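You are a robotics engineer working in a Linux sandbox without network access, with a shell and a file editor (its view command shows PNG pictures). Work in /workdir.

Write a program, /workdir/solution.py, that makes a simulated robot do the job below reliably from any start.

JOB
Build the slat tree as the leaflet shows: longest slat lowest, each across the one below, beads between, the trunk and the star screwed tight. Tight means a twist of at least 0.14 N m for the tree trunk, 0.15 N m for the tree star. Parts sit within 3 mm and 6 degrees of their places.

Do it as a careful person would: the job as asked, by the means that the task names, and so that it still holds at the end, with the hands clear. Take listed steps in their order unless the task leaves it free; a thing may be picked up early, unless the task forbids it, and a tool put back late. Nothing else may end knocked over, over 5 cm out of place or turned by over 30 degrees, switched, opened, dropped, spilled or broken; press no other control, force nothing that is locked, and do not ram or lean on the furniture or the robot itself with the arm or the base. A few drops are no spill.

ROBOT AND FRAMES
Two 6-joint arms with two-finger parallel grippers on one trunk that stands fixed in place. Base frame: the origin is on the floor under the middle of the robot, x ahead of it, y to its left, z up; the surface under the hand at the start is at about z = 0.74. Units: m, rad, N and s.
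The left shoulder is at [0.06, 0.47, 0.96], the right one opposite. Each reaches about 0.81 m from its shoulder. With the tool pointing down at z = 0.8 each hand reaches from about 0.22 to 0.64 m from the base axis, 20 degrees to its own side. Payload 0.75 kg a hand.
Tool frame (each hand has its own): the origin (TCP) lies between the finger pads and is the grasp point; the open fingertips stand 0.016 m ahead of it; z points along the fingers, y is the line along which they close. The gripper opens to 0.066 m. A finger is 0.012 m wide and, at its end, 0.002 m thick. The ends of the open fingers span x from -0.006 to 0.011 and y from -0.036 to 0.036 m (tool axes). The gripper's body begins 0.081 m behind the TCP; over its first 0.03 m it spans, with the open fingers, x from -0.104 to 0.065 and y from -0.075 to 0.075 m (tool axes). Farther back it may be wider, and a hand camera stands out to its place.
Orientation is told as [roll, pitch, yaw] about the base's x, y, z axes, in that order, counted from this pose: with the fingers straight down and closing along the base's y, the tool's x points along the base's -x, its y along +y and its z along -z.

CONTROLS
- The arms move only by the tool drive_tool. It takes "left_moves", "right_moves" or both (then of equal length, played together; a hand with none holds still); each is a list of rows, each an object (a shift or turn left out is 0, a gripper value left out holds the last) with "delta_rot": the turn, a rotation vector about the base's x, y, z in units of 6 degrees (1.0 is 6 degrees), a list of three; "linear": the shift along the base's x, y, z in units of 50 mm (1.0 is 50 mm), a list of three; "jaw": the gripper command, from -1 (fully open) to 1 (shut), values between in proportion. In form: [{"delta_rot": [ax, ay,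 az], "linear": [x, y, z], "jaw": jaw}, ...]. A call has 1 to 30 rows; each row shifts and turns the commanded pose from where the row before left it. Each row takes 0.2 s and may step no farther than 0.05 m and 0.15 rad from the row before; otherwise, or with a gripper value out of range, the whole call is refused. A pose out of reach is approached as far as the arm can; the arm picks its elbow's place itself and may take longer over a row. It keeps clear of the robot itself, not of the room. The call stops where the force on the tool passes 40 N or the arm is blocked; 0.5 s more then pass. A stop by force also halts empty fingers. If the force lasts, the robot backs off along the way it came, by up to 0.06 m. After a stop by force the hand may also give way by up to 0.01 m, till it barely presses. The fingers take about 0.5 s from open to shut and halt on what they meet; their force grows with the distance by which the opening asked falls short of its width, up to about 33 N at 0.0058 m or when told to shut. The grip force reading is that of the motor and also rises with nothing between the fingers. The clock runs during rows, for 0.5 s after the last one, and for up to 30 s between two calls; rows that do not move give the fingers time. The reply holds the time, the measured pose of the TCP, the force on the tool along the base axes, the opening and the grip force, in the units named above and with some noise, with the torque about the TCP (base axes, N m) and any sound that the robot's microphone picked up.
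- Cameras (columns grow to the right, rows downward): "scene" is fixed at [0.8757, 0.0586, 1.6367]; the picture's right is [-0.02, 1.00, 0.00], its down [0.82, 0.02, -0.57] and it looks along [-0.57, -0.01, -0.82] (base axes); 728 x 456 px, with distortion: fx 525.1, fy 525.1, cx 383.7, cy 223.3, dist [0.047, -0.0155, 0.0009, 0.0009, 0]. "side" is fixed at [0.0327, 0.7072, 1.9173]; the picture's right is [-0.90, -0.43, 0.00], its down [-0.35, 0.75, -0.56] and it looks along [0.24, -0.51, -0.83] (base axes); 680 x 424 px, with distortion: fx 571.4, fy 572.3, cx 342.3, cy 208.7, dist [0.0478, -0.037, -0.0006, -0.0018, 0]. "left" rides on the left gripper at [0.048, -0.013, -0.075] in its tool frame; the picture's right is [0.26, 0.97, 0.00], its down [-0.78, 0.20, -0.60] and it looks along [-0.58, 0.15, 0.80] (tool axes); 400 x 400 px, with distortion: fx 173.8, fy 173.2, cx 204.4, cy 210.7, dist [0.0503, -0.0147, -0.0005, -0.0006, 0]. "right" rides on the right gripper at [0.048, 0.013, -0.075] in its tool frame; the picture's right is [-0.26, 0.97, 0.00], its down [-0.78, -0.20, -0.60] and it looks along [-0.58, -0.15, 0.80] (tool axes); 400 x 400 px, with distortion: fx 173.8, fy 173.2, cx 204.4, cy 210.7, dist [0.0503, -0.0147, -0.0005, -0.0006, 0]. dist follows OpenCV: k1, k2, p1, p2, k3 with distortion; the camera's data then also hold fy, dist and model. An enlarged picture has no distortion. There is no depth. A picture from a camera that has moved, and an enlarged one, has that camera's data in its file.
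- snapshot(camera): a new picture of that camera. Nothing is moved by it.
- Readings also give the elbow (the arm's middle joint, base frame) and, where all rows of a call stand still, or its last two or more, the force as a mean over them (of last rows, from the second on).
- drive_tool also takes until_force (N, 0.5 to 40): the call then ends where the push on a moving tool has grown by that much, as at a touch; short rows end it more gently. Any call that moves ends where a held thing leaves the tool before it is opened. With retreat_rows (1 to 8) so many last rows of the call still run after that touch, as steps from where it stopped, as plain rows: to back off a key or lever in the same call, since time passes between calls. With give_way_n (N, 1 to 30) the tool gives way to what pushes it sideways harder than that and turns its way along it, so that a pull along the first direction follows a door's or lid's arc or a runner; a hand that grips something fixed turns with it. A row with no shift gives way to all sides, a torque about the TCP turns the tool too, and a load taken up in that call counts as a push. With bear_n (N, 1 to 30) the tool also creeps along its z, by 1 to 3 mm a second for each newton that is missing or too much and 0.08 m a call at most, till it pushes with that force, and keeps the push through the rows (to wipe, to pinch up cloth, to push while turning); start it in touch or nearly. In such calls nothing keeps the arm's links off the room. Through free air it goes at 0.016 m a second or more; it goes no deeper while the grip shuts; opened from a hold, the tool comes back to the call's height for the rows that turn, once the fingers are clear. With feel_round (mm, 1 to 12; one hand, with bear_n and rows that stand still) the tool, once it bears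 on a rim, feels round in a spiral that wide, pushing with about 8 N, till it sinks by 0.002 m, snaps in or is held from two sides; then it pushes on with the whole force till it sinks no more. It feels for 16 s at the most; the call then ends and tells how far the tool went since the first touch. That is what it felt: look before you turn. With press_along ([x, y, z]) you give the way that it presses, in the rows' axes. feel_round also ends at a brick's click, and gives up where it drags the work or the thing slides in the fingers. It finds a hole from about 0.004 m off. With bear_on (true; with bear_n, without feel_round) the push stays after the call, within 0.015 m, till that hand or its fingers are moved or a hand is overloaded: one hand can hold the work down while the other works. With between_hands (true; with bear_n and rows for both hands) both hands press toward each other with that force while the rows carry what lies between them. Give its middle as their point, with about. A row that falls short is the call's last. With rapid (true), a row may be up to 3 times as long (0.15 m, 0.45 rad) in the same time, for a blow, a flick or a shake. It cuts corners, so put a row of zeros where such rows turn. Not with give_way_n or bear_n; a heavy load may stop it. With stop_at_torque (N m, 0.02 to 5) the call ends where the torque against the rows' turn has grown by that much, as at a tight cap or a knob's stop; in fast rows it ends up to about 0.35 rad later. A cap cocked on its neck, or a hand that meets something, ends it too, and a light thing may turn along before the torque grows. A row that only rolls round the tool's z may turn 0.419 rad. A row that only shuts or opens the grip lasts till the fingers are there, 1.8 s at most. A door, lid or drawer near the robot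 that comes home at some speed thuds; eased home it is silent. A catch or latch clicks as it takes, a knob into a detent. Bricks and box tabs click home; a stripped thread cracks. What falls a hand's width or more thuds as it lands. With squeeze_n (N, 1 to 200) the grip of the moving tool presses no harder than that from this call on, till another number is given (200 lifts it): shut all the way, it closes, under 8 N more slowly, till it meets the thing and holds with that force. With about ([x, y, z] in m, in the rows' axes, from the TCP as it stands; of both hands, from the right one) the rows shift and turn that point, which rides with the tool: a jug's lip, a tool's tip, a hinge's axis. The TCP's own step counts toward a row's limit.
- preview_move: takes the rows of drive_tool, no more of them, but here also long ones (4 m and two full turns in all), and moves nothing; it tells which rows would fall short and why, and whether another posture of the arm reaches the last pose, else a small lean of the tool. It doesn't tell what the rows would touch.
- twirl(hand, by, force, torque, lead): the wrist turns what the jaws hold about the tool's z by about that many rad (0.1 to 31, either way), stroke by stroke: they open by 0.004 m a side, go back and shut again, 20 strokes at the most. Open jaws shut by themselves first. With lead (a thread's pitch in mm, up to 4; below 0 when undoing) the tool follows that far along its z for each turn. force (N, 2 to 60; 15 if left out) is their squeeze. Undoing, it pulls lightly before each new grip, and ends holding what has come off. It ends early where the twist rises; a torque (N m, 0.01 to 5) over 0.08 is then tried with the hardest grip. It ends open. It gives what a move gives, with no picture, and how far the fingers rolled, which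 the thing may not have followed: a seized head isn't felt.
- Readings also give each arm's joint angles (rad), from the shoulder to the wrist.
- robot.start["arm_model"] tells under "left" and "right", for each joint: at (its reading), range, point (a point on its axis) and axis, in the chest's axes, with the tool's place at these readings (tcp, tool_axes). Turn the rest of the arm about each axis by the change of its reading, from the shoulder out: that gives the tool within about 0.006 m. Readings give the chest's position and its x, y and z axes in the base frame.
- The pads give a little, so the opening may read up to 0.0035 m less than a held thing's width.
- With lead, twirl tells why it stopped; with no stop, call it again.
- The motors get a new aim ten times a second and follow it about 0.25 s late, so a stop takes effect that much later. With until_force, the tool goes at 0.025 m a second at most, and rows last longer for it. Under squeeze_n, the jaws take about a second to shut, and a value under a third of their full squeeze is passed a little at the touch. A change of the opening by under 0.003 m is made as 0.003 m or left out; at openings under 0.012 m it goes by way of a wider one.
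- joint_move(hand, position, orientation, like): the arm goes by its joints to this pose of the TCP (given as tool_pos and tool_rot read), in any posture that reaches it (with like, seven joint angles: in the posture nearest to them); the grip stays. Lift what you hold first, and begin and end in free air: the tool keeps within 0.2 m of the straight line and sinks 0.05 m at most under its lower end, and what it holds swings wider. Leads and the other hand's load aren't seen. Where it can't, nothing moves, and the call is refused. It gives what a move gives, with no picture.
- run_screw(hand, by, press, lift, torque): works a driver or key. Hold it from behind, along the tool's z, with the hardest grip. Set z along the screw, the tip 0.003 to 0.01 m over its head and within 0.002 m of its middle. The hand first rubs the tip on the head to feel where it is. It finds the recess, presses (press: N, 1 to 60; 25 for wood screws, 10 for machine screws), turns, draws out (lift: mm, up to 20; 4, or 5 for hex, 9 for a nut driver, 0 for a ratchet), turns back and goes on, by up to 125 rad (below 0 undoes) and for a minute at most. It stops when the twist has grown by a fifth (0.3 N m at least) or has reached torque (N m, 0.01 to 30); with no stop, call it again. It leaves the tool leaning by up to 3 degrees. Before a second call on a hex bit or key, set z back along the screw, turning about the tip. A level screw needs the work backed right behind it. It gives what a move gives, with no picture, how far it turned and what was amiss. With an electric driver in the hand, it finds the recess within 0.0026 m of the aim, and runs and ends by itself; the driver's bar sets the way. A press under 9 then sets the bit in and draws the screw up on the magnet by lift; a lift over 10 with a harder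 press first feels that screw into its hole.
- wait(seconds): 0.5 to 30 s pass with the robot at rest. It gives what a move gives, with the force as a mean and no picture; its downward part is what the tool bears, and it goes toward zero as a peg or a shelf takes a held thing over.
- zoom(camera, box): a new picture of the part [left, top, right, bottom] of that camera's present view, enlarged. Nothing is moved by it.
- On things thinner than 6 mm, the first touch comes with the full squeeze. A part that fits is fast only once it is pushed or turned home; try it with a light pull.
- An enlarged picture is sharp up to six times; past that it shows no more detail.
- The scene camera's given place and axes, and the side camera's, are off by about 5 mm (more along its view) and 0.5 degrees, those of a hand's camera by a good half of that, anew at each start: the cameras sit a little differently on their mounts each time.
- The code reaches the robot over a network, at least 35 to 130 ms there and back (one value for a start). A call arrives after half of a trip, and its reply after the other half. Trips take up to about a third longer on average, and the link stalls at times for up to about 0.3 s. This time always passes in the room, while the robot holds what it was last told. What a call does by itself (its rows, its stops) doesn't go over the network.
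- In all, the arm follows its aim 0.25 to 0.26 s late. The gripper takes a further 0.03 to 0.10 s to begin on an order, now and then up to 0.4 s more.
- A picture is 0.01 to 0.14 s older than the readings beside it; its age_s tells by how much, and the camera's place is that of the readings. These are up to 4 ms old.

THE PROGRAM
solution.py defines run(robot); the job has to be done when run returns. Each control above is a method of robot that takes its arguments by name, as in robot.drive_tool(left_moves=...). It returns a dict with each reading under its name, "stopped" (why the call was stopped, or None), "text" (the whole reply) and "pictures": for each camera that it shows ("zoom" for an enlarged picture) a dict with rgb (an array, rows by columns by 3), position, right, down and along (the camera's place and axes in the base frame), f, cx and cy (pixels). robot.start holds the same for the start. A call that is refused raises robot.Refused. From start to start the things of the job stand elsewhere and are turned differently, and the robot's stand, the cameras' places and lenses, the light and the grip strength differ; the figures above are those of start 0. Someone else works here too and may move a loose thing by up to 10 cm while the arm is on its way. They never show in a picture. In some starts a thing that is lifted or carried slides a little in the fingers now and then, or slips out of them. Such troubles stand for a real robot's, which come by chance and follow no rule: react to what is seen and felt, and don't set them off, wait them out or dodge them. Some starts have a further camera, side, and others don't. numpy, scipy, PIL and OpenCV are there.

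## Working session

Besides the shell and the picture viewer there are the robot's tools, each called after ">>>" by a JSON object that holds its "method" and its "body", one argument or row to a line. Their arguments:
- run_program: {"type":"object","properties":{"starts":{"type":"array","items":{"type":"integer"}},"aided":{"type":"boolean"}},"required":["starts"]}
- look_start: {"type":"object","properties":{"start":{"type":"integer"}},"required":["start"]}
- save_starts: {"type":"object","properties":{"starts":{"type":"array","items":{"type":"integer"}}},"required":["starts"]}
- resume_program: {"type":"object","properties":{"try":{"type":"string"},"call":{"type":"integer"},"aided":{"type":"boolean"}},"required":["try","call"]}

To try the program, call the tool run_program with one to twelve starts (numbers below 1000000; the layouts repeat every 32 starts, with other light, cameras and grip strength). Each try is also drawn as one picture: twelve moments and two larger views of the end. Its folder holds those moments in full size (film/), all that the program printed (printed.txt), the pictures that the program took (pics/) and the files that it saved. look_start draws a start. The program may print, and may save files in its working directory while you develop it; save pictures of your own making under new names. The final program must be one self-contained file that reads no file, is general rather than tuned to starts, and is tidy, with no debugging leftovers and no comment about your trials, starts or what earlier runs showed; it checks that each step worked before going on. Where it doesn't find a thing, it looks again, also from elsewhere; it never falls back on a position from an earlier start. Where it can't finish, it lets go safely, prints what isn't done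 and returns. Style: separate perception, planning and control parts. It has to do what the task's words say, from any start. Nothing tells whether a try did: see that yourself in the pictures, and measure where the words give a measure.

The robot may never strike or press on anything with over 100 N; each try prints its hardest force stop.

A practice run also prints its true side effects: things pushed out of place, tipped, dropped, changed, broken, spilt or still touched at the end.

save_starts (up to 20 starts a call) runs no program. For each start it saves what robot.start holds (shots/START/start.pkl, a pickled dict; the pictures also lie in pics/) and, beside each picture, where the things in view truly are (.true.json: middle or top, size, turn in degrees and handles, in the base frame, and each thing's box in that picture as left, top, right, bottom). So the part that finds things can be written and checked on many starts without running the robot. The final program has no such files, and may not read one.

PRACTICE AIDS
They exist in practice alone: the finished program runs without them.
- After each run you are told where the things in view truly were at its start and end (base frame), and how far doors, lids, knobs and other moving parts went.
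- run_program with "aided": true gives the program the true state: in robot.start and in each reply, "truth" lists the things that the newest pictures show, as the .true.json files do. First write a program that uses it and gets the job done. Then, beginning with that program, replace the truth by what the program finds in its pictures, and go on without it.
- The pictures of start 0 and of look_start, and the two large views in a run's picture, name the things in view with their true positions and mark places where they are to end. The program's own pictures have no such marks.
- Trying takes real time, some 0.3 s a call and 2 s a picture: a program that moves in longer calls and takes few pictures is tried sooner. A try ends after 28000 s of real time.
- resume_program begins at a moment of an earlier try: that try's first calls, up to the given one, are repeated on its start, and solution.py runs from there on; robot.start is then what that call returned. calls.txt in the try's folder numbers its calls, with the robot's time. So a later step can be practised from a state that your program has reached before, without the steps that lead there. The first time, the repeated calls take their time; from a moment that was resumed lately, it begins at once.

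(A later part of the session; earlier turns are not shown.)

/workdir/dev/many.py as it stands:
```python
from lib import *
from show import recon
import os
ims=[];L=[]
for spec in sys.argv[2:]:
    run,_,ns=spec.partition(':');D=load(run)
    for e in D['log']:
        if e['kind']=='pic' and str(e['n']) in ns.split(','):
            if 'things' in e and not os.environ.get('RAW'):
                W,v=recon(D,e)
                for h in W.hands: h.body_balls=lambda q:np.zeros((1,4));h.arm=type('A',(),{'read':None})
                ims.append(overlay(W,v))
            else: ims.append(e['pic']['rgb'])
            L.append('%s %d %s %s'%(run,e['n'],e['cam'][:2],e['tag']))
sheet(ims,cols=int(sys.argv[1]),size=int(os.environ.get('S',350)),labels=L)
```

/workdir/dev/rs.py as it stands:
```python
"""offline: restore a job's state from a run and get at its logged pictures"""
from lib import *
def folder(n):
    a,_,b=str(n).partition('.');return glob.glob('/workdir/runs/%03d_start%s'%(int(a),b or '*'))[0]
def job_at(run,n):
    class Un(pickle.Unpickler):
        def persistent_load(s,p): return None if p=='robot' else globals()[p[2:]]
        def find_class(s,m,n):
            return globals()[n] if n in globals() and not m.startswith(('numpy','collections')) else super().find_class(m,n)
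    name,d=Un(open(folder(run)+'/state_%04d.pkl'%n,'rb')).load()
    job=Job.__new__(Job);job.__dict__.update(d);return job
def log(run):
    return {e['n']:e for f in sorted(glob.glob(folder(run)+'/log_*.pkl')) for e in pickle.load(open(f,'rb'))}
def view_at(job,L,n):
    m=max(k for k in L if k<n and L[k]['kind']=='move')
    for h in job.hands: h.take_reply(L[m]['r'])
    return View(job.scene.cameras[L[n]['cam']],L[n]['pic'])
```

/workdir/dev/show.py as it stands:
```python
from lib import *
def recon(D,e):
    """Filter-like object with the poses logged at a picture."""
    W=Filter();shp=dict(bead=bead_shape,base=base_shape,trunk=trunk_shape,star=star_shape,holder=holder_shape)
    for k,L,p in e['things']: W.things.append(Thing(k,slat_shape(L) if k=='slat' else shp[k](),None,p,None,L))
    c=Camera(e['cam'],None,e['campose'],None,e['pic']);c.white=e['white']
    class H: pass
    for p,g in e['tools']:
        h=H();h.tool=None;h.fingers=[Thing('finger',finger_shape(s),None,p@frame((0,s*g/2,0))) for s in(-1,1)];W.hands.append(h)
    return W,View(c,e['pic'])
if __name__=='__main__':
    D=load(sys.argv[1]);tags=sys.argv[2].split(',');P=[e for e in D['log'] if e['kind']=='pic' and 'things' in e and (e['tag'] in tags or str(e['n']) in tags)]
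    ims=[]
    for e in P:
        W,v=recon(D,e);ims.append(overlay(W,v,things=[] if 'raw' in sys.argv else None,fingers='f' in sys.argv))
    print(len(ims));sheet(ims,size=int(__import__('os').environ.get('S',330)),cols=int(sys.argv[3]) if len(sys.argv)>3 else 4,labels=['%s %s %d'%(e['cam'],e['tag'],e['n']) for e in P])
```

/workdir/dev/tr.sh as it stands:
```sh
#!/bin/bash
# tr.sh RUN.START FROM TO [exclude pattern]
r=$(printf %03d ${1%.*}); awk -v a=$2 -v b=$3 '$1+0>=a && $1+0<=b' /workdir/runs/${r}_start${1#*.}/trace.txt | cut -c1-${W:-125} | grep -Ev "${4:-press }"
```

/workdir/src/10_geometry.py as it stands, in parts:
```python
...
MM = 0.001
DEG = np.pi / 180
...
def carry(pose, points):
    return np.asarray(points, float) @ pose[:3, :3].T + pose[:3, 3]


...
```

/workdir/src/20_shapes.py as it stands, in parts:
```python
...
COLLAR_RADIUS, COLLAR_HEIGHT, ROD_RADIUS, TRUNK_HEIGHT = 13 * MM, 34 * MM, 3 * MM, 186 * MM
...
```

View /workdir/dev/a.png

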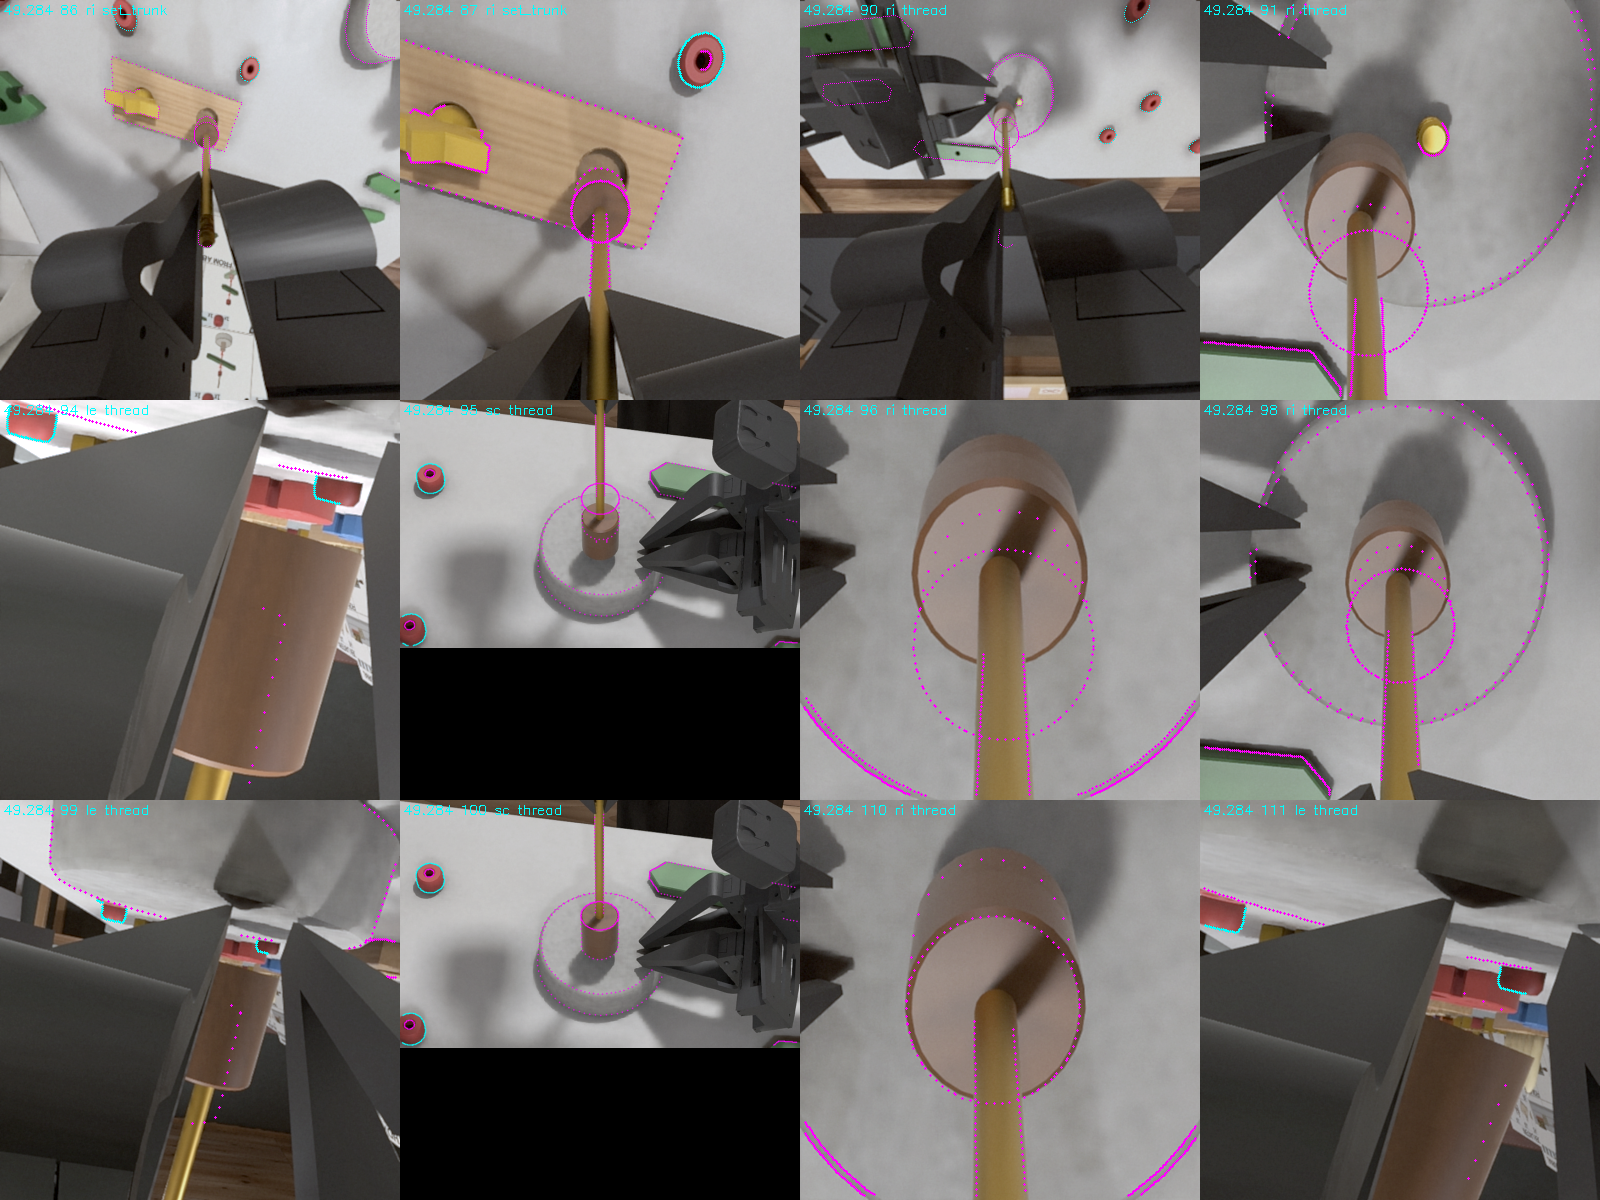

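```bash
cd /workdir/dev; cat > t.py <<'E'
from rs import *
L=log('49.284')
for n in sorted(L):
    e=L[n]
    if e['kind']=='pic' and 84<=n<=128 and e.get('truth'):
        T=[t for t in e['truth'] if t['name'] in('tree trunk',)] if isinstance(e['truth'],list) else None
        est=[p for k,l,p in e.get('things',[]) if k=='trunk']
        if T and n==86: print(T[0])
        if T and est:
            p=est[0]
            print(n,e['cam'][:2],{k:v for k,v in T[0].items() if k not in('name','box','size')},'est mid',(carry(p,(0,0,TRUNK_HEIGHT/2))/MM).round(1),'axis',(p[:3,2]/DEG).round(1)[:2])
E
python t.py; sed -n 1,200p ../src/36_scene.py
```

```text
84 sc {'centre': [0.498, -0.207, 0.872], 'yaw': 178.0, 'tilt': 1, 'foot_top_z': [0.779, 0.965]} est mid [ 495.4 -209.6  871.5] axis [-0.4 -0.3]
85 si {'centre': [0.498, -0.207, 0.872], 'yaw': 178.0, 'tilt': 1, 'foot_top_z': [0.779, 0.965]} est mid [ 495.4 -209.6  871.5] axis [-0.4 -0.3]
{'name': 'tree trunk', 'centre': [0.498, -0.207, 0.872], 'size': [0.026, 0.026, 0.186], 'yaw': 178.0, 'tilt': 1, 'foot_top_z': [0.779, 0.965]}
86 ri {'centre': [0.498, -0.207, 0.872], 'yaw': 178.0, 'tilt': 1, 'foot_top_z': [0.779, 0.965]} est mid [ 495.3 -209.6  871.5] axis [-0.4 -0.3]
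87 ri {'centre': [0.498, -0.207, 0.872], 'yaw': 178.0, 'tilt': 1, 'foot_top_z': [0.779, 0.966]} est mid [ 495.3 -209.6  871.5] axis [-0.3 -0.3]
90 ri {'centre': [0.335, -0.03, 0.874], 'yaw': -27.0, 'tilt': 4, 'foot_top_z': [0.78, 0.968]} est mid [326.4 -32.8 899. ] axis [0.2 0.3]
91 ri {'centre': [0.335, -0.03, 0.874], 'yaw': -27.0, 'tilt': 4, 'foot_top_z': [0.78, 0.968]} est mid [326.5 -32.7 898.7] axis [0.2 0.4]
94 le {'centre': [0.357, -0.05, 0.871], 'yaw': -27.0, 'tilt': 4, 'foot_top_z': [0.777, 0.965]} est mid [349.3 -51.5 883. ] axis [-0.7 -0.5]
95 sc {'centre': [0.357, -0.05, 0.871], 'yaw': -27.0, 'tilt': 4, 'foot_top_z': [0.777, 0.965]} est mid [349.3 -51.5 883. ] axis [-0.7 -0.5]
96 ri {'centre': [0.357, -0.05, 0.871], 'yaw': -27.0, 'tilt': 4, 'foot_top_z': [0.777, 0.965]} est mid [349.3 -51.5 883. ] axis [-0.7 -0.5]
97 ri {'centre': [0.357, -0.05, 0.871], 'yaw': -27.0, 'tilt': 4, 'foot_top_z': [0.777, 0.965]} est mid [348.9 -51.4 882.5] axis [-0.7 -0.4]
98 ri {'centre': [0.357, -0.05, 0.871], 'yaw': -27.0, 'tilt': 4, 'foot_top_z': [0.777, 0.965]} est mid [348.9 -51.4 882.5] axis [-0.7 -0.4]
99 le {'centre': [0.357, -0.05, 0.871], 'yaw': -27.0, 'tilt': 4, 'foot_top_z': [0.777, 0.965]} est mid [348.9 -51.4 882.5] axis [-0.7 -0.4]
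100 sc {'centre': [0.357, -0.05, 0.871], 'yaw': -27.0, 'tilt': 4, 'foot_top_z': [0.777, 0.965]} est mid [352.3 -51.3 876.5] axis [-7.8 -1.6]
102 le {'centre': [0.347, -0.05, 0.871], 'yaw': -28.0, 'tilt': 10, 'foot_top_z': [0.776, 0.966]} est mid [335.8 -52.2 873.7] axis [-7.6 -1.5]
110 ri {'centre': [0.346, -0.05, 0.871], 'yaw': -25.0, 'tilt': 10, 'foot_top_z': [0.776, 0.966]} est mid [341.  -51.8 865.3] axis [-9.7 -2.2]
111 le {'centre': [0.346, -0.05, 0.871], 'yaw': -25.0, 'tilt': 10, 'foot_top_z': [0.776, 0.966]} est mid [341.  -51.8 865.3] axis [-9.7 -2.2]
121 le {'centre': [0.46, -0.026, 0.763], 'yaw': -113.0, 'tilt': 103, 'foot_top_z': [0.727, 0.799]} est mid [349.4 -49.9 862.5] axis [0. 0.]
124 ri {'centre': [0.461, -0.026, 0.763], 'yaw': -113.0, 'tilt': 103, 'foot_top_z': [0.727, 0.799]} est mid [349.3 -50.1 862.5] axis [ 0. -0.]
125 ri {'centre': [0.461, -0.026, 0.763], 'yaw': -113.0, 'tilt': 103, 'foot_top_z': [0.727, 0.799]} est mid [349.3 -50.3 862.5] axis [0. 0.]
126 le {'centre': [0.461, -0.026, 0.763], 'yaw': -113.0, 'tilt': 103, 'foot_top_z': [0.727, 0.799]} est mid [349.3 -50.3 862.5] axis [0. 0.]
127 sc {'centre': [0.461, -0.026, 0.763], 'yaw': -113.0, 'tilt': 103, 'foot_top_z': [0.727, 0.799]} est mid [349.3 -50.  862.5] axis [0. 0.]
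128 si {'centre': [0.461, -0.026, 0.763], 'yaw': -113.0, 'tilt': 103, 'foot_top_z': [0.727, 0.799]} est mid [349.3 -50.1 862.5] axis [ 0. -0.]


# ======================================================================================
# Perception, 3: finding the kit's parts
# ======================================================================================

SHAPES = {'bead': bead_shape, 'base': base_shape, 'trunk': trunk_shape, 'star': star_shape, 'holder': holder_shape}
ZONE = np.array([[0.13, -0.42], [0.80, 0.42]])      # the part of the room that is searched
MOUNTING = spread(5, 0.5, 8, 0.5)                   # of a fixed camera
ON_TABLE = spread(3, 5, 0.1, 0.05)
IN_POCKET = spread(1.5, 15, 0.3, 0.7)
ON_PIN = spread(0.3, 10, 1.5, 0.7)
ASTRAY = spread(3, 12, 1, 1)
SLID = np.r_[np.array([3, 0.3, 3]) * MM, np.array([0.5, 8.0, 0.5]) * DEG]       # between the pads, in tool axes
WRENCHED = np.r_[np.array([9, 1, 9]) * MM, np.array([4, 24, 3]) * DEG]
# A part that lies on its side, its underside facing along x.
ON_SIDE = {'bead': frame((BEAD_HEIGHT / 2, 0, BEAD_RADIUS), turn_y(-90 * DEG)),
           'trunk': frame((93 * MM, 0, 15 * MM), turn_y(-94 * DEG)),
           'star': frame((33 * MM, 0, 11 * MM), turn_y(-95 * DEG) @ turn_z(90 * DEG))}


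class Blob:
    """A patch of one colour, laid on a level: its middle, length, width and direction."""

    def __init__(self, view, contour, z):
        pixels = contour[:, 0].astype(float)
        middle, sides, angle = cv2.minAreaRect(view.on_level(pixels, z)[:, :2].astype(np.float32) / MM)
        self.middle = np.array(middle) * MM
        ray = np.r_[self.middle, z] - view.camera.place()
        self.pixel = norm(ray) / view.lens.focal[0]
        self.length, self.width = max(sides) * MM + self.pixel, min(sides) * MM + self.pixel
        self.yaw = angle * DEG + (np.pi / 2 if sides[1] > sides[0] else 0)
        self.smear = ray[:2] / max(-ray[2], 0.01)     # how far a unit of height is thrown along the level
        self.whole = view.lens.shows(pixels, 2).all()

    def smear_along(self, yaw):
        return abs(self.smear @ [np.cos(yaw), np.sin(yaw)])


def blobs(view, mask, z):
    contours = cv2.findContours(mask.astype(np.uint8), cv2.RETR_EXTERNAL, cv2.CHAIN_APPROX_SIMPLE)[0]
    found = [Blob(view, contour, z) for contour in contours if len(contour) >= 3]
    return [blob for blob in found if blob.whole and norm(blob.smear) < 2
            and (blob.middle > ZONE[0]).all() and (blob.middle < ZONE[1]).all()]


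def resting(place, yaw=0.0, rise=0.0):
    return frame((place[0], place[1], TABLE_Z + rise), turn_z(yaw))


def slat_guesses(view, free):
    """Pieces of green are joined across a known thing that may hide what is between, such as the trunk."""
    green = (view.maps['green'] > 0.45) & free
    joined = cv2.morphologyEx(green.astype(np.uint8), cv2.MORPH_CLOSE, cv2.getStructuringElement(cv2.MORPH_ELLIPSE, (25, 25))) > 0
    for blob in blobs(view, green | (joined & ~free), TABLE_Z + SLAT_HEIGHT / 2):
        length = blob.length - 0.7 * SLAT_HEIGHT * blob.smear_along(blob.yaw)
        width = blob.width - SLAT_HEIGHT * blob.smear_along(blob.yaw + np.pi / 2)
        if abs(width - SLAT_WIDTH) < 9 * MM:
            yield [(resting(blob.middle, blob.yaw), ON_TABLE, size) for size in SLAT_LENGTHS
                   if abs(size - 4 * MM - length) < 8 * MM + 0.06 * size]


def bead_guesses(view, free):
    for blob in blobs(view, (view.maps['red'] > 0.5) & free, TABLE_Z + BEAD_HEIGHT / 2):
        if 12 * MM < blob.width < 27 * MM and 16 * MM < blob.length < (27 + 18 * norm(blob.smear)) * MM:
            yield [(resting(blob.middle), ON_TABLE, 0)] + [
                (resting(blob.middle - 3 * MM * blob.smear, yaw) @ ON_SIDE['bead'], spread(3, 15, 0.1), 0) for yaw in np.arange(6) * 30 * DEG]


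def base_guesses(view, free):
    """The stone has no colour of its own, so each brass speck is tried as its stud."""
    red, green, blue = np.moveaxis(np.log(view.smooth + 6), -1, 0)
    brass = np.where(red > green - 0.02, np.minimum(green - blue, 3 * (2 * green - red - blue) + 0.2), 0)
    for blob in blobs(view, (brass > 0.2) & free, TABLE_Z + (BASE_HEIGHT + STUD_TOP) / 2):
        if 3 * MM < blob.width < 13 * MM and blob.length < (14 + 15 * norm(blob.smear)) * MM:
            around = np.r_[blob.middle, TABLE_Z + BASE_HEIGHT] + rings([(35 * MM, 0)], 16)
            if view.paint('stone', view.pixels(around)).mean() > 0.5:
                yield [(resting(blob.middle), ON_TABLE, 0)]


def holder_guesses(view, free):
    """The trunk and the star cut the board's picture, so it is sought as a rectangle, not as a patch."""
    step = 4 * MM
    grid = np.stack(np.meshgrid(*[np.arange(*ends, step) for ends in ZONE.T], indexing='ij'), -1)
    pixels = view.pixels(np.dstack([grid, np.full(grid.shape[:2], TABLE_Z + 10 * MM)]))
    wood = view.paint('wood', pixels) * view.lens.shows(pixels) * sample(free.astype(np.float32), pixels)
    offsets, yaws = np.stack(np.meshgrid(*[np.arange(-26, 27) * step] * 2, indexing='ij'), -1), np.arange(0, np.pi, 6 * DEG)
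    scores = []
    for yaw in yaws:
        outside = (np.abs(offsets @ turn_z(yaw)[:2, :2]) - [75 * MM, 30 * MM]).max(-1)
        core, ring = outside < 0, (outside > 8 * MM) & (outside < 22 * MM)
        scores.append(cv2.filter2D(wood, -1, (core / core.sum() - 2 * ring / ring.sum()).astype(np.float32)))
    k, i, j = np.unravel_index(np.argmax(scores), np.shape(scores))
    if scores[k][i, j] > 0.25:
        yield [(resting(grid[i, j], yaws[k]), spread(5, 5, 0.1, 0.05), 0)]


def best_by_colour(view, pieces, pose, reach, span):
    """Shifts a pose within a reach and turns it within a span, till its solids lie best on their colours."""
    steps = np.arange(-reach, reach + 1 * MM, 4 * MM)
    places = pose[:3, 3] + np.stack(np.meshgrid(steps, steps, [0]), -1).reshape(-1, 3)
    yaws = np.arange(0, span, 5 * DEG)
    scores = np.zeros((len(yaws), len(places)))
    blur = 2.5 * MM * view.lens.focal[0] / norm(pose[:3, 3] - view.camera.place())
    for solid, solid_pose in pieces:
        corners = solid.coarse[np.linspace(0, len(solid.coarse) - 1, 8).astype(int)]
        points = carry(solid_pose, solid.middle + 0.7 * (corners - solid.middle)) - pose[:3, 3]
        paint = cv2.GaussianBlur(view.maps[solid.paint], (0, 0), blur)
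        for k, yaw in enumerate(yaws):
            scores[k] += sample(paint, view.pixels(places[:, None] + points @ turn_z(yaw).T)).sum(1)
    k, i = np.unravel_index(scores.argmax(), scores.shape)
    return frame(places[i], turn_z(yaws[k]) @ pose[:3, :3])


def stray_guesses(view, free, kind):
    """The star or the trunk out of its pocket, standing or lying where there is yellow."""
    solids = [piece for piece in SHAPES[kind]() if isinstance(piece, Solid)]
    for attitude, height in ((np.eye(4), solids[-1].middle[2]), (ON_SIDE[kind], 7 * MM)):
        for blob in blobs(view, (view.maps['yellow'] > 0.4) & free, TABLE_Z + height):
            if (18 * MM < blob.width < 65 * MM and 35 * MM < blob.length < 0.12) if kind == 'star' else blob.length > 8 * blob.width > 0.02:
                middle = resting(blob.middle)
                best = best_by_colour(view, [(solid, middle @ attitude) for solid in solids], middle, 36 * MM, 2 * np.pi)
                yield [(best @ attitude, ASTRAY, 0)]


class Scene:
    """What is known of the room, and the means to learn more from the cameras."""

    def __init__(self, robot, world):
        self.robot, self.world, self.footprints, self.clutter = robot, world, {}, np.zeros((0, 4))
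        self.cameras = {hand.name: hand.camera for hand in world.hands}
        self.fixed = [name for name in robot.start['pictures'] if name not in self.cameras]
        for name in self.fixed:
            picture = robot.start['pictures'][name]
            deviations = spread(0.5, 0.1, 8, 0.05) if name == 'scene' else 1.5 * MOUNTING
            self.cameras[name] = world.enter(Camera(name, world.allot(deviations), given_pose(picture), None, picture))

    def release(self):
        """From afar a camera's errors can't be told from the parts' looks, so the scene camera is first taken as given."""
        self.world.shake(self.cameras['scene'], MOUNTING)
        for camera in (self.cameras[name] for name in self.fixed if name != 'scene'):
            self.world.loosen(camera, 1.5 * MOUNTING)
        for thing in self.world.things:
            self.world.loosen(thing, spread(0.5, 0.3))

    def marks(self):
        """Points of the table on which parts have lain; with too few, also a patch under the hands."""
        marks = list(self.footprints.values())
        return np.vstack(marks if len(marks) > 3 else marks + [[(0.35, -0.2), (0.35, 0.2), (0.42, 0)]])

    def all(self, kind):
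        return [thing for thing in self.world.things if thing.kind == kind]

    def loose(self, kind, length=0.0):
        """The things of a kind that lie about, the best confirmed first."""
        return sorted((thing for thing in self.all(kind) if thing.length == length and thing.parent is None),
                      key=lambda thing: -thing.credit)

    def snapshot(self, name):
        return View(self.cameras[name], self.robot.snapshot(camera=name)['pictures'][name])

    def close_up(self, name, point, radius):
        """An enlarged view of a ball, or None where that camera doesn't face it."""
        camera = self.cameras[name]
        seen = carry(inverse(camera.pose()), point)
        middle = camera.lens.pixels(seen)
        if seen[2] < 0.03 or not camera.lens.shows(middle, 8):
            return None
        half = max(radius * camera.lens.focal[0] * norm(seen) / seen[2] ** 2, camera.lens.size.max() / 16)
        box = np.clip([middle - half, middle + half], 0, camera.lens.size).ravel()
        return View(camera, self.robot.zoom(camera=name, box=box.tolist())['pictures']['zoom'])

    def study(self, view):
        """Fits what is known to a view and tells how well each thing showed. If most are amiss, it may be the camera."""
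        def count(sightings):
            known = [sighting for thing, sighting in sightings.items() if thing.parent is None and len(thing.witnesses) > 1]
            return sum(sighting.seen for sighting in known), sum(sighting.missing for sighting in known)

        for thing in self.world.things:
            self.world.loosen(thing, spread(0.05, 0.03))
        before = self.world.state()
        sightings = self.world.update(view, self.world.things)
        seen, missing = count(sightings)
        if missing > max(seen, 2):
            after, carrier = self.world.state(), view.camera.parent
            self.world.restore(before)
            columns = carrier.parent.columns if carrier else view.camera.columns
            self.world.covariance[columns, columns] += (ArmNode.SPREAD / 2 if carrier else MOUNTING) ** 2
            again = self.world.update(view, self.world.things)
            if count(again)[0] > max(seen + 1, 2 * count(again)[1]):
                return again
            self.world.restore(after)
        return sightings

    def refit(self, views, sightings, thing, slack):
        """Gives slack to a thing that is amiss in a view, and keeps the outcome if the views together gain by it."""
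        family, state = self.world.family(thing), self.world.state()
        before = {view: [sightings[view][member] for member in family] for view in views}
        amiss = [view for view in views if sightings[view][thing].amiss or verdict(before[view]) < 0]
        if amiss:
```

```bash
cd /workdir; sed -n 200,356p src/36_scene.py
```

```text
        if amiss:
            self.world.loosen(thing, slack)
            after = {view: self.world.update(view, family) for view in amiss + [view for view in views if view not in amiss]}
            gain = sum(after[view][member].merit - sightings[view][member].merit for view in views for member in family)
            if gain > 11 and any(convincing(before[view], after[view].values()) for view in amiss):
                for view in views:
                    sightings[view].update(after[view])
            else:
                self.world.restore(state)

    def measure(self, views, *wanted):
        """Studies views of one moment. Gives a verdict on each thing with what rides on it; one that bears it out will do.

        A camera's own hand's load, and wanted things with all that they are joined to, get slack if they are amiss.
        """
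        views, roots = [view for view in views if view], [thing.root() for thing in wanted]
        sightings = {view: self.study(view) for view in views}
        for thing, sighting in (item for view in views for item in sightings[view].items()):
            thing.absences = 0 if sighting.seen else thing.absences + (sighting.points >= 15 and sighting.share < 0.25)
        for thing in self.world.things:
            if thing.root() in roots or (thing.held() and any(thing.parent is view.camera.parent for view in views)):
                for slack in [SLID / 3, SLID, WRENCHED] if thing.held() else [ON_PIN] if thing.mounted() else [spread(5, 5)]:
                    self.refit(views, sightings, thing, slack)
        verdicts = {thing: [0] + [verdict(sightings[view][member] for member in self.world.family(thing)) for view in views]
                    for thing in self.world.things}
        return {thing: max(values) or min(values) for thing, values in verdicts.items()}

    def close_ups(self, names, point, radius):
        """Enlarged views from the cameras whose way to a point isn't barred by an arm."""
        around = point + rings([(radius / 3, -radius / 3), (radius / 3, radius / 3)], 4)
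        return [self.close_up(name, point, radius) for name in names if self.world.behind_arms(self.cameras[name], around).mean() <= 0.5]

    def watch(self, names, point, radius, *wanted):
        return self.measure(self.close_ups(names, point, radius), *wanted)

    def relocate(self, view, thing, reach):
        """Seeks a thing, with all that rides on it, at any heading within some reach. Tells whether it is there."""
        family, state = self.world.family(thing), self.world.state()
        pieces = [(solid, member.pose()) for member in family for solid in member.solids if solid.paint != 'stone']
        self.world.reset(thing, best_by_colour(view, pieces, thing.local, reach, np.pi), None, ON_TABLE)
        found = verdict(self.world.update(view, family).values()) > 0
        if not found:
            self.world.restore(state)
        return found

    def choose_pose(self, views, thing, changes):
        """Makes that one of several changes to a thing's pose which the views bear out best; in doubt, the first."""
        def merit(local):
            thing.local = local
            return max(25, sum(self.world.trial(view, thing)[0].merit for view in views if view))

        thing.local = max([thing.local @ change for change in changes], key=merit)

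    def lengthen(self, view, slat):
        """A shadow can feign a slat's end. So one that is amiss is taken for longer if it then shows well from end to end."""
        def fit(length, local):
            slat.reshape(slat_shape(length), length)
            slat.local = local
            return self.world.trial(view, slat)[0]

        own = slat.length, slat.local
        longer = [(length, slat.local @ frame((side * (length - slat.length) / 2, 0, 0)))
                  for length in SLAT_LENGTHS if length > slat.length for side in (-1, 1)]
        for option in longer:
            sighting = fit(*option)
            if sighting.ends == 2 and not sighting.amiss and sighting.share > 0.8:
                return self.world.loosen(slat, ON_TABLE)
        fit(*own)

    def trace_slats(self, views, base):
        """Measures the tree. A slat that doesn't show where it was may have been spun, and is tried at all headings."""
        verdicts = self.measure(views, base)
        spun = [part for part in self.world.family(base) if part.kind == 'slat' and verdicts[part] < 0]
        for slat in spun + spun[:-1]:
            self.world.loosen(slat, spread(0, 5))
            self.choose_pose(views, slat, [frame(axes=turn_z(yaw)) for yaw in np.arange(12) * 15 * DEG])
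        return self.measure(views, base) if spun else verdicts

    def trace_rod(self, names, trunk):
        """Finds how far the trunk has slid down in the fingers, which only views from the side can tell."""
        views = self.close_ups(names, trunk.above(COLLAR_HEIGHT), 70 * MM)
        self.world.loosen(trunk, np.r_[12 * MM * np.abs(trunk.local[:3, 2]), 0, 0, 0])
        self.choose_pose(views, trunk, [frame((0, 0, -slide * MM)) for slide in (0, 10, 20, 30)])
        self.measure(views, trunk)

    def take_stock(self, view):
        """Drops loose things that a view doesn't bear out, and adds those that it shows anew."""
        sightings = self.study(view)
        for thing, sighting in sightings.items():
            if sighting.seen and sighting.amiss and thing.kind == 'slat' and thing.parent is None:
                self.lengthen(view, thing)
            if sighting.seen:
                thing.credit = min(thing.credit + 1, 3)
                thing.witnesses.add(view.camera)
                if len(thing.witnesses) > 1 and thing.parent is None:
                    self.footprints[thing] = thing.balls()[:, :2]
            elif sighting.missing:
                gone = sighting.share < 0.25 and view.camera in thing.witnesses
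                thing.credit -= 2 if gone or len(thing.witnesses) < 2 else 0.5
            if thing.credit <= 0 and thing.parent is None and len(self.world.family(thing)) == 1:
                self.world.forget(thing)
        free = self.unexplained(view, [thing for thing, sighting in sightings.items() if not sighting.missing])
        for kind, guesses in (('holder', holder_guesses), ('base', base_guesses), ('slat', slat_guesses), ('bead', bead_guesses)):
            if kind in ('slat', 'bead') or not any(thing.credit > 1 for thing in self.all(kind)):
                for options in guesses(view, free):
                    self.adopt(view, kind, options, least=0.55 if kind == 'holder' else 0.7)
        for holder in self.loose('holder')[:1]:
            for kind, seat in (('star', STAR_SEAT), ('trunk', TRUNK_SEAT)):
                pockets = [(holder.pose() @ frame((side * POCKET_OFFSET, 0, seat)), IN_POCKET, 0) for side in (-1, 1)]
                if not self.all(kind) and not self.adopt(view, kind, pockets, least=0.55) and holder.credit > 2:
                    any(self.adopt(view, kind, options) for options in stray_guesses(view, free, kind))

    def note_clutter(self, view):
        """Keeps, as balls on the table, whatever has a colour and is no part of the kit."""
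        grid = np.stack(np.meshgrid(*[np.arange(*ends, 8 * MM) for ends in ZONE.T], [TABLE_Z + 8 * MM]), -1).reshape(-1, 3)
        pixels = view.pixels(grid)
        colours = sample(view.smooth, pixels)
        strange = sample(self.unexplained(view, self.world.things).astype(np.float32), pixels) > 0.9
        strange &= view.lens.shows(pixels) & (np.ptp(colours, axis=1) > 0.3 * colours.max(1) + 8)
        self.clutter = np.c_[grid[strange], np.full(strange.sum(), 8 * MM)]

    @staticmethod
    def unexplained(view, things):
        mask = np.ones(view.rgb.shape[:2], np.uint8)
        for thing in things:
            for solid in thing.solids:
                seen = carry(inverse(view.camera.pose()) @ thing.pose(), solid.coarse)
                if seen[:, 2].min() > 0.02:
                    cv2.fillConvexPoly(mask, cv2.convexHull(view.lens.pixels(seen).round().astype(np.int32)), 0)
        return cv2.erode(mask, np.ones((5, 5), np.uint8)) > 0

    def add(self, view, kind, parent, pose, deviations, length):
        shape = slat_shape(length) if kind == 'slat' else SHAPES[kind]()
        thing = self.world.enter(Thing(kind, shape, self.world.allot(np.zeros(6)), pose, parent, length))
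        if parent is None:
            self.world.sight(thing, view.camera)
        self.world.loosen(thing, deviations)
        return thing

    def adopt(self, view, kind, options, parent=None, least=0.7):
        """Tries guesses at one thing, each a pose, its spread and a length. Keeps and gives the best, if any fits."""
        best = None
        for pose, deviations, length in options:
            thing = self.add(view, kind, parent, pose, deviations, length)
            sighting, thing.local = self.world.trial(view, thing)
            share = sighting.share - 0.08 * thing.lying()
            if sighting.points >= 12 and share > least and (kind != 'slat' or thing.mounted() or sighting.ends == 2):
                best, least = (thing.local, deviations, length), share
            self.world.forget(thing)
            if least > 0.92:
                break
        if best is None:
            return None
        thing = self.add(view, kind, parent, *best)
        thing.witnesses.add(view.camera)
        self.world.update(view, [thing])
        return thing
```

```bash
cd /workdir; cat src/32_filter.py
```

```text
# ======================================================================================
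# Perception, 2: the filter
# ======================================================================================


def spread(flat=0.0, yaw=0.0, rise=0.0, tilt=0.0):
    """Standard deviations of a twist; flat and rise in mm, yaw and tilt in degrees."""
    return np.array([flat * MM, flat * MM, rise * MM, tilt * DEG, tilt * DEG, yaw * DEG])


class Trace:
    """A visible stretch of one piece's outline in one view, and where the picture has it."""

    def __init__(self, thing, piece, points, normals, landmark):
        every = max(1, len(points) // (30 if landmark else 70))
        self.thing, self.piece, self.points, self.normals, self.landmark = thing, piece, points[::every], normals[::every], landmark
        self.blur = self.targets = self.found = self.reach = None

    def linearise(self, view, camera_twists):
        """Pixels of the points, and how they move along their normals with the filter's errors."""
        points = carry(self.thing.pose(), self.points)
        slopes = np.einsum('ni,nij->nj', self.normals, view.slopes(points))
        twists = self.thing.twists(camera_twists.shape[1]) - camera_twists
        return view.pixels(points), np.c_[slopes, np.cross(points, slopes)], twists

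    def scale(self, view):
        """Pixels per metre."""
        return view.lens.focal[0] / norm(carry(self.thing.pose(), self.points.mean(0)) - view.camera.place())

    def noise(self, view):
        """An edge's error in pixels: the picture's own, and the model's tenth of a millimetre."""
        faint = 1.0 if self.piece.paint in ('green', 'red', 'yellow') else 2.0
        return faint * np.hypot(0.35, 0.1 * MM * self.scale(view))

    def misses(self, view):
        return ((view.pixels(carry(self.thing.pose(), self.points)) - self.targets) * self.normals).sum(1)


class Sighting:
    """How much of a thing's outline a view should show, and which share of that it does.

    Straight edges fit wherever a long thing is along its length, so there a landmark has to fit too: an end or the hole.
    """

    def __init__(self, view, thing, traces):
        slides = not thing.mounted() if thing.kind == 'slat' else thing.kind == 'trunk' and thing.held()
        self.points, self.ends, self.merit, matched, landmarks = 0, 0, 0, 0, []
        for trace in traces:
            good = trace.found & (np.abs(trace.misses(view)) < 1.2 + 1.2 * trace.noise(view) + trace.blur)
            self.merit += 2 * good.sum() - len(good)
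            if trace.landmark and len(good) >= 6 and (slides or (thing.kind == 'bead' and not thing.mounted())):
                landmarks.append(good.mean() > 0.35)
            if not isinstance(trace.piece, Mouth):
                too_thin = trace.piece.girth < min(8 * MM, 4.5 / trace.scale(view))      # so its colour may not show
                self.points += good.sum() + (~good).sum() * (0.25 if too_thin else 1)
                self.ends += trace.landmark and good.mean() >= 0.5
                matched += good.sum()
        self.share = min(matched / max(self.points, 1), 0.5 if landmarks and not any(landmarks) else 1)
        self.missing = self.points >= (20 if thing.mounted() else 8) and self.share < 0.6
        self.seen = self.points >= 8 and self.share >= 0.6 and (any(landmarks) or not slides)
        self.amiss = self.missing or not all(landmarks)


def verdict(sightings):
    """1 where a view bears out a group of things on the whole, -1 where it doesn't, 0 where it can't tell."""
    return int(np.sign(sum(sighting.points * (int(sighting.seen) - int(sighting.missing)) for sighting in sightings)))


def convincing(before, after):
    """Whether a fit with more slack is so good that a group of things must have moved. Glare can feign less."""
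    share = sum(sighting.points * sighting.share for sighting in after) / max(1, sum(sighting.points for sighting in after))
    gain = sum(sighting.merit for sighting in after) - sum(sighting.merit for sighting in before)
    return verdict(after) > 0 and gain > 0 and share > (0.8 if verdict(before) > 0 else 0.7)


class Filter:
    """An iterated Kalman filter over the poses of all frames, measured by outline edges."""

    def __init__(self):
        self.nodes, self.things, self.hands = [], [], []
        self.covariance = np.zeros((0, 0))
        self.random = np.random.default_rng(0)

    def allot(self, deviations):
        size = len(self.covariance)
        self.covariance = np.pad(self.covariance, (0, len(deviations)))
        columns = np.arange(size, size + len(deviations))
        self.covariance[columns, columns] = np.square(deviations)
        return columns

    def enter(self, node):
        self.nodes.append(node)
        if isinstance(node, Thing):
            self.things.append(node)
        return node

    def forget(self, thing):
        self.nodes.remove(thing)
        self.things.remove(thing)
        first, count = thing.columns[0], len(thing.columns)
        self.covariance = np.delete(np.delete(self.covariance, thing.columns, 0), thing.columns, 1)
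        for node in self.nodes:
            if node.columns[0] > first:
                node.columns = node.columns - count

    def family(self, thing):
        """A thing and all that rides on it."""
        return [thing] + [member for child in self.things if child.parent is thing for member in self.family(child)]

    def loosen(self, node, deviations):
        twists = adjoint(node.pivot()) * deviations
        self.covariance[np.ix_(node.columns, node.columns)] += twists @ twists.T

    def state(self):
        return [node.value() for node in self.nodes], self.covariance.copy()

    def restore(self, state):
        values, self.covariance = state
        self.apply(values, np.zeros(len(self.covariance)))

    def reset(self, node, local, parent, deviations):
        """Puts a frame somewhere anew, with no memory of what was known about it."""
        node.local, node.parent = local, parent
        self.covariance[node.columns] = 0
        self.covariance[:, node.columns] = 0
        self.loosen(node, deviations)

    def drift(self, thing, camera):
        """How a thing on the table moves with each of a camera's errors if it is to stay put in the picture."""
        pose, twists = thing.pose(), camera.twists(len(self.covariance))
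        ray, moves = pose[:3, 3] - camera.place(), twists[:3] + np.cross(twists[3:].T, pose[:3, 3]).T
        moves -= np.outer(ray / ray[2], moves[2])
        return np.vstack([pose[:3, :3].T @ moves, np.outer(pose[2, :3], twists[5])])

    def sight(self, thing, camera):
        """Takes a thing's place as read off a picture, so that it shares that camera's errors."""
        change = np.eye(len(self.covariance))
        change[thing.columns] = self.drift(thing, camera)
        self.covariance = change @ self.covariance @ change.T

    def shake(self, camera, deviations):
        """Adds doubt about a camera's pose, and about the places of all things with it."""
        moves = np.eye(len(self.covariance))
        for thing in self.things:
            moves[thing.columns] = self.drift(thing, camera)
        moves = moves[:, camera.columns] * deviations
        self.covariance += moves @ moves.T

    def doubt(self, node, other, point):
        """The level direction in which the place of one frame against another is least certain."""
        size = len(self.covariance)
        twists = node.twists(size) - other.twists(size)
        moves = (twists[:3] + np.cross(twists[3:].T, point).T)[:2]
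        return np.r_[np.linalg.eigh(moves @ self.covariance @ moves.T)[1][:, 1], 0]

    def apply(self, values, error):
        for node, value in zip(self.nodes, values):
            node.assign(value, error[node.columns])

    def hidden(self, view, points, paints, owners):
        """Which points lie behind something, or before their own colour. Owners are (thing, piece) and rows."""
        eye, result = view.camera.place(), np.zeros(len(points), bool)
        for thing in self.things + [finger for hand in self.hands for finger in hand.fingers]:
            pose, margin = thing.pose(), (1.5 if thing.kind == 'finger' else 0.7) * MM
            gaps = ray_gaps(eye, points, carry(pose, [solid.middle for solid in thing.solids]))[0]
            for solid, gap in zip(thing.solids, gaps.T):
                near = (gap < solid.radius + 2 * margin) & ~result
                for owner, piece, rows in owners:
                    if owner is thing and (piece is solid or not isinstance(piece, Solid)):
                        near[rows] = False
                rows = np.flatnonzero(near)
                if len(rows):
                    enters, leaves = ray_spans(eye, points[rows], pose, solid, margin)
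                    behind = (paints[rows] == solid.paint) & (solid.paint != 'stone')
                    result[rows[(enters < leaves) & (leaves > 0) & ((enters < 1) | behind)]] = True
        enters, leaves = ray_spans(eye, points, np.eye(4), DECK, 2 * MM)
        return result | ((enters < leaves) & (leaves > 0) & (enters < 1)) | self.behind_arms(view.camera, points)

    def behind_arms(self, camera, points):
        result = np.zeros(len(points), bool)
        for hand in self.hands:
            if camera.parent is not hand.tool:
                balls = hand.body_balls(hand.arm.read)
                gaps, along = ray_gaps(camera.place(), points, balls[:, :3])
                result |= ((gaps < balls[:, 3]) & (along < 1)).any(1)
        return result

    def traces(self, view, things):
        """The stretches of the things' outlines that a view should show."""
        traces = []
        for thing in things:
            eye = carry(inverse(thing.pose()), view.camera.place())
            for piece in thing.shape:
                points, normals = outline(view, thing, piece) if piece.paint else ([], [])
                if len(points):
                    stretches = piece.stretches(points, eye, norm(eye - piece.middle) / view.lens.focal[0])
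                    traces += [Trace(thing, piece, points[mask], normals[mask], landmark) for mask, landmark in stretches if mask.any()]
        if not traces:
            return []
        ends = np.cumsum([len(trace.points) for trace in traces])
        owners = [(trace.thing, trace.piece, slice(end - len(trace.points), end)) for trace, end in zip(traces, ends)]
        points = np.concatenate([carry(trace.thing.pose(), trace.points) for trace in traces])
        paints = np.concatenate([np.full(len(trace.points), trace.piece.paint) for trace in traces])
        keep = ~self.hidden(view, points, paints, owners)
        for trace, (_, _, rows) in zip(traces, owners):
            trace.points, trace.normals = trace.points[keep[rows]], trace.normals[keep[rows]]
        traces = [trace for trace in traces if len(trace.points) >= 3]
        for trace in traces:
            eye = carry(inverse(trace.thing.pose()), view.camera.place())
            trace.blur = trace.scale(view) * trace.piece.blur(trace.points, eye) if isinstance(trace.piece, Plank) else 0.0
        return traces

    def search(self, view, things):
        """The error, among many likely ones, that lays the outlines best on the picture's colours."""
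        size = len(self.covariance)
        traces = [trace for trace in self.traces(view, things) if trace.piece.paint in View.TINTS]
        if not traces:
            return np.zeros(size)
        camera_twists, probes = view.camera.twists(size), []
        for trace in traces:
            every = max(1, len(trace.points) // 14)
            points = carry(trace.thing.pose(), trace.points[::every])
            slopes = view.slopes(points)
            moves = np.concatenate([slopes, np.cross(points[:, None], slopes)], -1)
            pixels = view.pixels(points)
            probes.append((trace, pixels, trace.normals[::every], moves, trace.thing.twists(size) - camera_twists))
        values, vectors = np.linalg.eigh(self.covariance)
        root = vectors * np.sqrt(np.maximum(values, 0))
        modes = np.concatenate([(moves @ (twists @ root)).reshape(-1, size) for *_, moves, twists in probes])
        variances, directions = np.linalg.eigh(2 * modes.T @ modes / len(modes))      # in pixels squared
        count = min(int((variances > 1).sum()), 8)
        if variances[-1] < 4:
            return np.zeros(size)
        basis, best, width = root @ directions[:, -count:], np.zeros(count), 1.3
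        for _ in range(4):
            blur = float(np.clip(0.2 * width * np.sqrt(variances[-1]), 1.0, 12.0))
            maps = {paint: cv2.GaussianBlur(view.maps[paint], (0, 0), blur) for paint in {t.piece.paint for t in traces}}
            tries = best + width * self.random.standard_normal((900, count))
            tries[0], tries[1] = best, 0
            score = -0.1 * (tries ** 2).sum(1)
            for trace, pixels, normals, moves, twists in probes:
                moved = pixels + np.einsum('nij,sj->sni', moves @ (twists @ basis), tries)
                image = maps[trace.piece.paint]
                contrast = sample(image, moved - blur * normals) - sample(image, moved + 1.5 * blur * normals)
                score += contrast.sum(1)
            best, width = tries[score.argmax()], 0.45 * width
        return basis @ best

    def fit(self, view, things, start):
        """Moves the estimate to the picture's edges. Gives the new covariance and the sightings."""
        size, values = len(self.covariance), [node.value() for node in self.nodes]
        error, covariance = start, self.covariance
        for step in range(6):
            self.apply(values, error)
            traces, camera_twists = self.traces(view, things), view.camera.twists(size)
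            for trace in traces:
                pixels, rows, twists = trace.linearise(view, camera_twists)
                deviation = np.sqrt(np.maximum(((rows @ (twists @ covariance @ twists.T)) * rows).sum(1), 0))
                trace.reach = np.clip(2.5 * deviation + max(2.0, 5 - step) + trace.blur, 0, 10 + view.lens.focal[0] / 40)
                offset, trace.found = view.find_edges(trace.piece.paint, pixels, trace.normals, trace.reach)
                trace.targets = pixels + trace.normals * offset[:, None]
            for _ in range(2):
                information, pull = self.normal_equations(view, traces, max(0.0, 1 - step / 4))
                covariance = np.linalg.solve(np.eye(size) + self.covariance @ information, self.covariance)
                error = covariance @ (information @ error - pull)
                self.apply(values, error)
        sightings = {thing: Sighting(view, thing, [trace for trace in traces if trace.thing is thing]) for thing in things}
        return (covariance + covariance.T) / 2, sightings

    def normal_equations(self, view, traces, caution):
        size = len(self.covariance)
        information, pull, camera_twists = np.zeros((size, size)), np.zeros(size), view.camera.twists(size)
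        for trace in traces:
            if trace.found.sum() < 3:
                continue
            pixels, rows, twists = trace.linearise(view, camera_twists)
            misses = ((pixels - trace.targets) * trace.normals).sum(1)
            noise = trace.noise(view)
            vagueness = np.hypot(noise, trace.blur) + caution * 0.25 * trace.reach
            weights = trace.found / (1 + (misses / (1.5 * vagueness + caution * 0.125 * trace.reach)) ** 2) ** 2 / vagueness ** 2
            weights *= min(0.5, 20 / len(weights))
            # An outline may also look evenly too thick or too thin; that is estimated and dropped.
            total, leverage = weights.sum() + 1 / noise ** 2, weights @ rows
            information += twists.T @ (rows.T @ (rows * weights[:, None]) - np.outer(leverage, leverage) / total) @ twists
            pull += twists.T @ (rows.T @ (weights * misses) - leverage * (weights @ misses) / total)
        return information, pull

    def trial(self, view, thing):
        """How well a thing could be fitted to a view, and its pose then. Changes nothing."""
        state = self.state()
        sighting, local = self.fit(view, [thing], np.zeros(len(self.covariance)))[1][thing], thing.local
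        self.restore(state)
        return sighting, local

    def update(self, view, things):
        """Takes in a view. Things that it doesn't show where they should be have no say."""
        state, sightings, things = self.state(), {}, list(things)
        while things:
            covariance, found = self.fit(view, things, self.search(view, things))
            sightings.update(found)
            doubtful = [thing for thing in things if found[thing].points and found[thing].share < 0.6]
            if not doubtful:
                self.covariance = covariance
                break
            self.restore(state)
            worst = min(found[thing].share for thing in doubtful)
            things = [thing for thing in things if thing not in doubtful or found[thing].share > max(0.4, worst)]
        return sightings
```

```bash
cd /workdir/dev; S=400 python many.py 4 49.284:127,147,148,149,164,165,167,159; cd ..; W=150 dev/tr.sh 49.284 171 250 zzzz | grep -v ' \. s\|again' ; grep -h 'enter' runs/04[5-9]_*/trace.txt | wc -l
```

```text
 171   248    holds (False, 0.0008)
 171   248    SETBACK the fingers missed the trunk
 171   248  recover 2
 176   263    inspect_top
 186   263    = holder(3,4) base(3,4) slat165(3,4) slat115(3,4) slat65(3,3) slat190(3,4) slat90(3,4) slat140(3,4) bead(3,3) bead(3,3) bead(3,4) bead(3
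 186   263  set_trunk
 187   270   pick G(right trunk lean0 off0 c0.00)
 191   279    . ri 0.9mm 0.2deg ba7 sl9 sl9 sl9 sl7? SL5 BE1 tr9 0.6s
 192   279    . riz 0.0mm 0.0deg TR3 0.1s
 194   283    . ri 0.9mm 0.1deg BA5 sl9 sl8 tr8 0.3s
 199   291    holds (False, 0.0008)
 199   291    SETBACK the fingers missed the trunk
 199   291  recover 3
 204   306    inspect_top
 214   306    = holder(3,4) base(3,4) slat165(3,4) slat115(3,4) slat65(3,3) slat190(3,4) slat90(3,4) slat140(3,4) bead(3,3) bead(3,3) bead(3,4) bead(3
 214   306  set_trunk
 214   306   SETBACK the trunk was out of reach
 214   306  recover 4
 214   306    inspect_top
 224   306    = holder(3,4) base(3,4) slat165(3,4) slat115(3,4) slat65(3,3) slat190(3,4) slat90(3,4) slat140(3,4) bead(3,3) bead(3,3) bead(3,4) bead(3
 224   306  set_trunk
 224   306   SETBACK the trunk was out of reach
 224   306  recover 5
 224   306    inspect_top
 234   306    = holder(3,4) base(3,4) slat165(3,4) slat115(3,4) slat65(3,3) slat190(3,4) slat90(3,4) slat140(3,4) bead(3,3) bead(3,3) bead(3,4) bead(3
 234   306  set_trunk
 234   306   SETBACK the trunk was out of reach
 234   306  recover 6
 234   306    inspect_top
 244   306    = holder(3,4) base(3,4) slat165(3,4) slat115(3,4) slat65(3,3) slat190(3,4) slat90(3,4) slat140(3,4) bead(3,3) bead(3,3) bead(3,4) bead(3
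 244   306  set_trunk
 244   306   SETBACK the trunk was out of reach
 244   306  clear_hands
618
```

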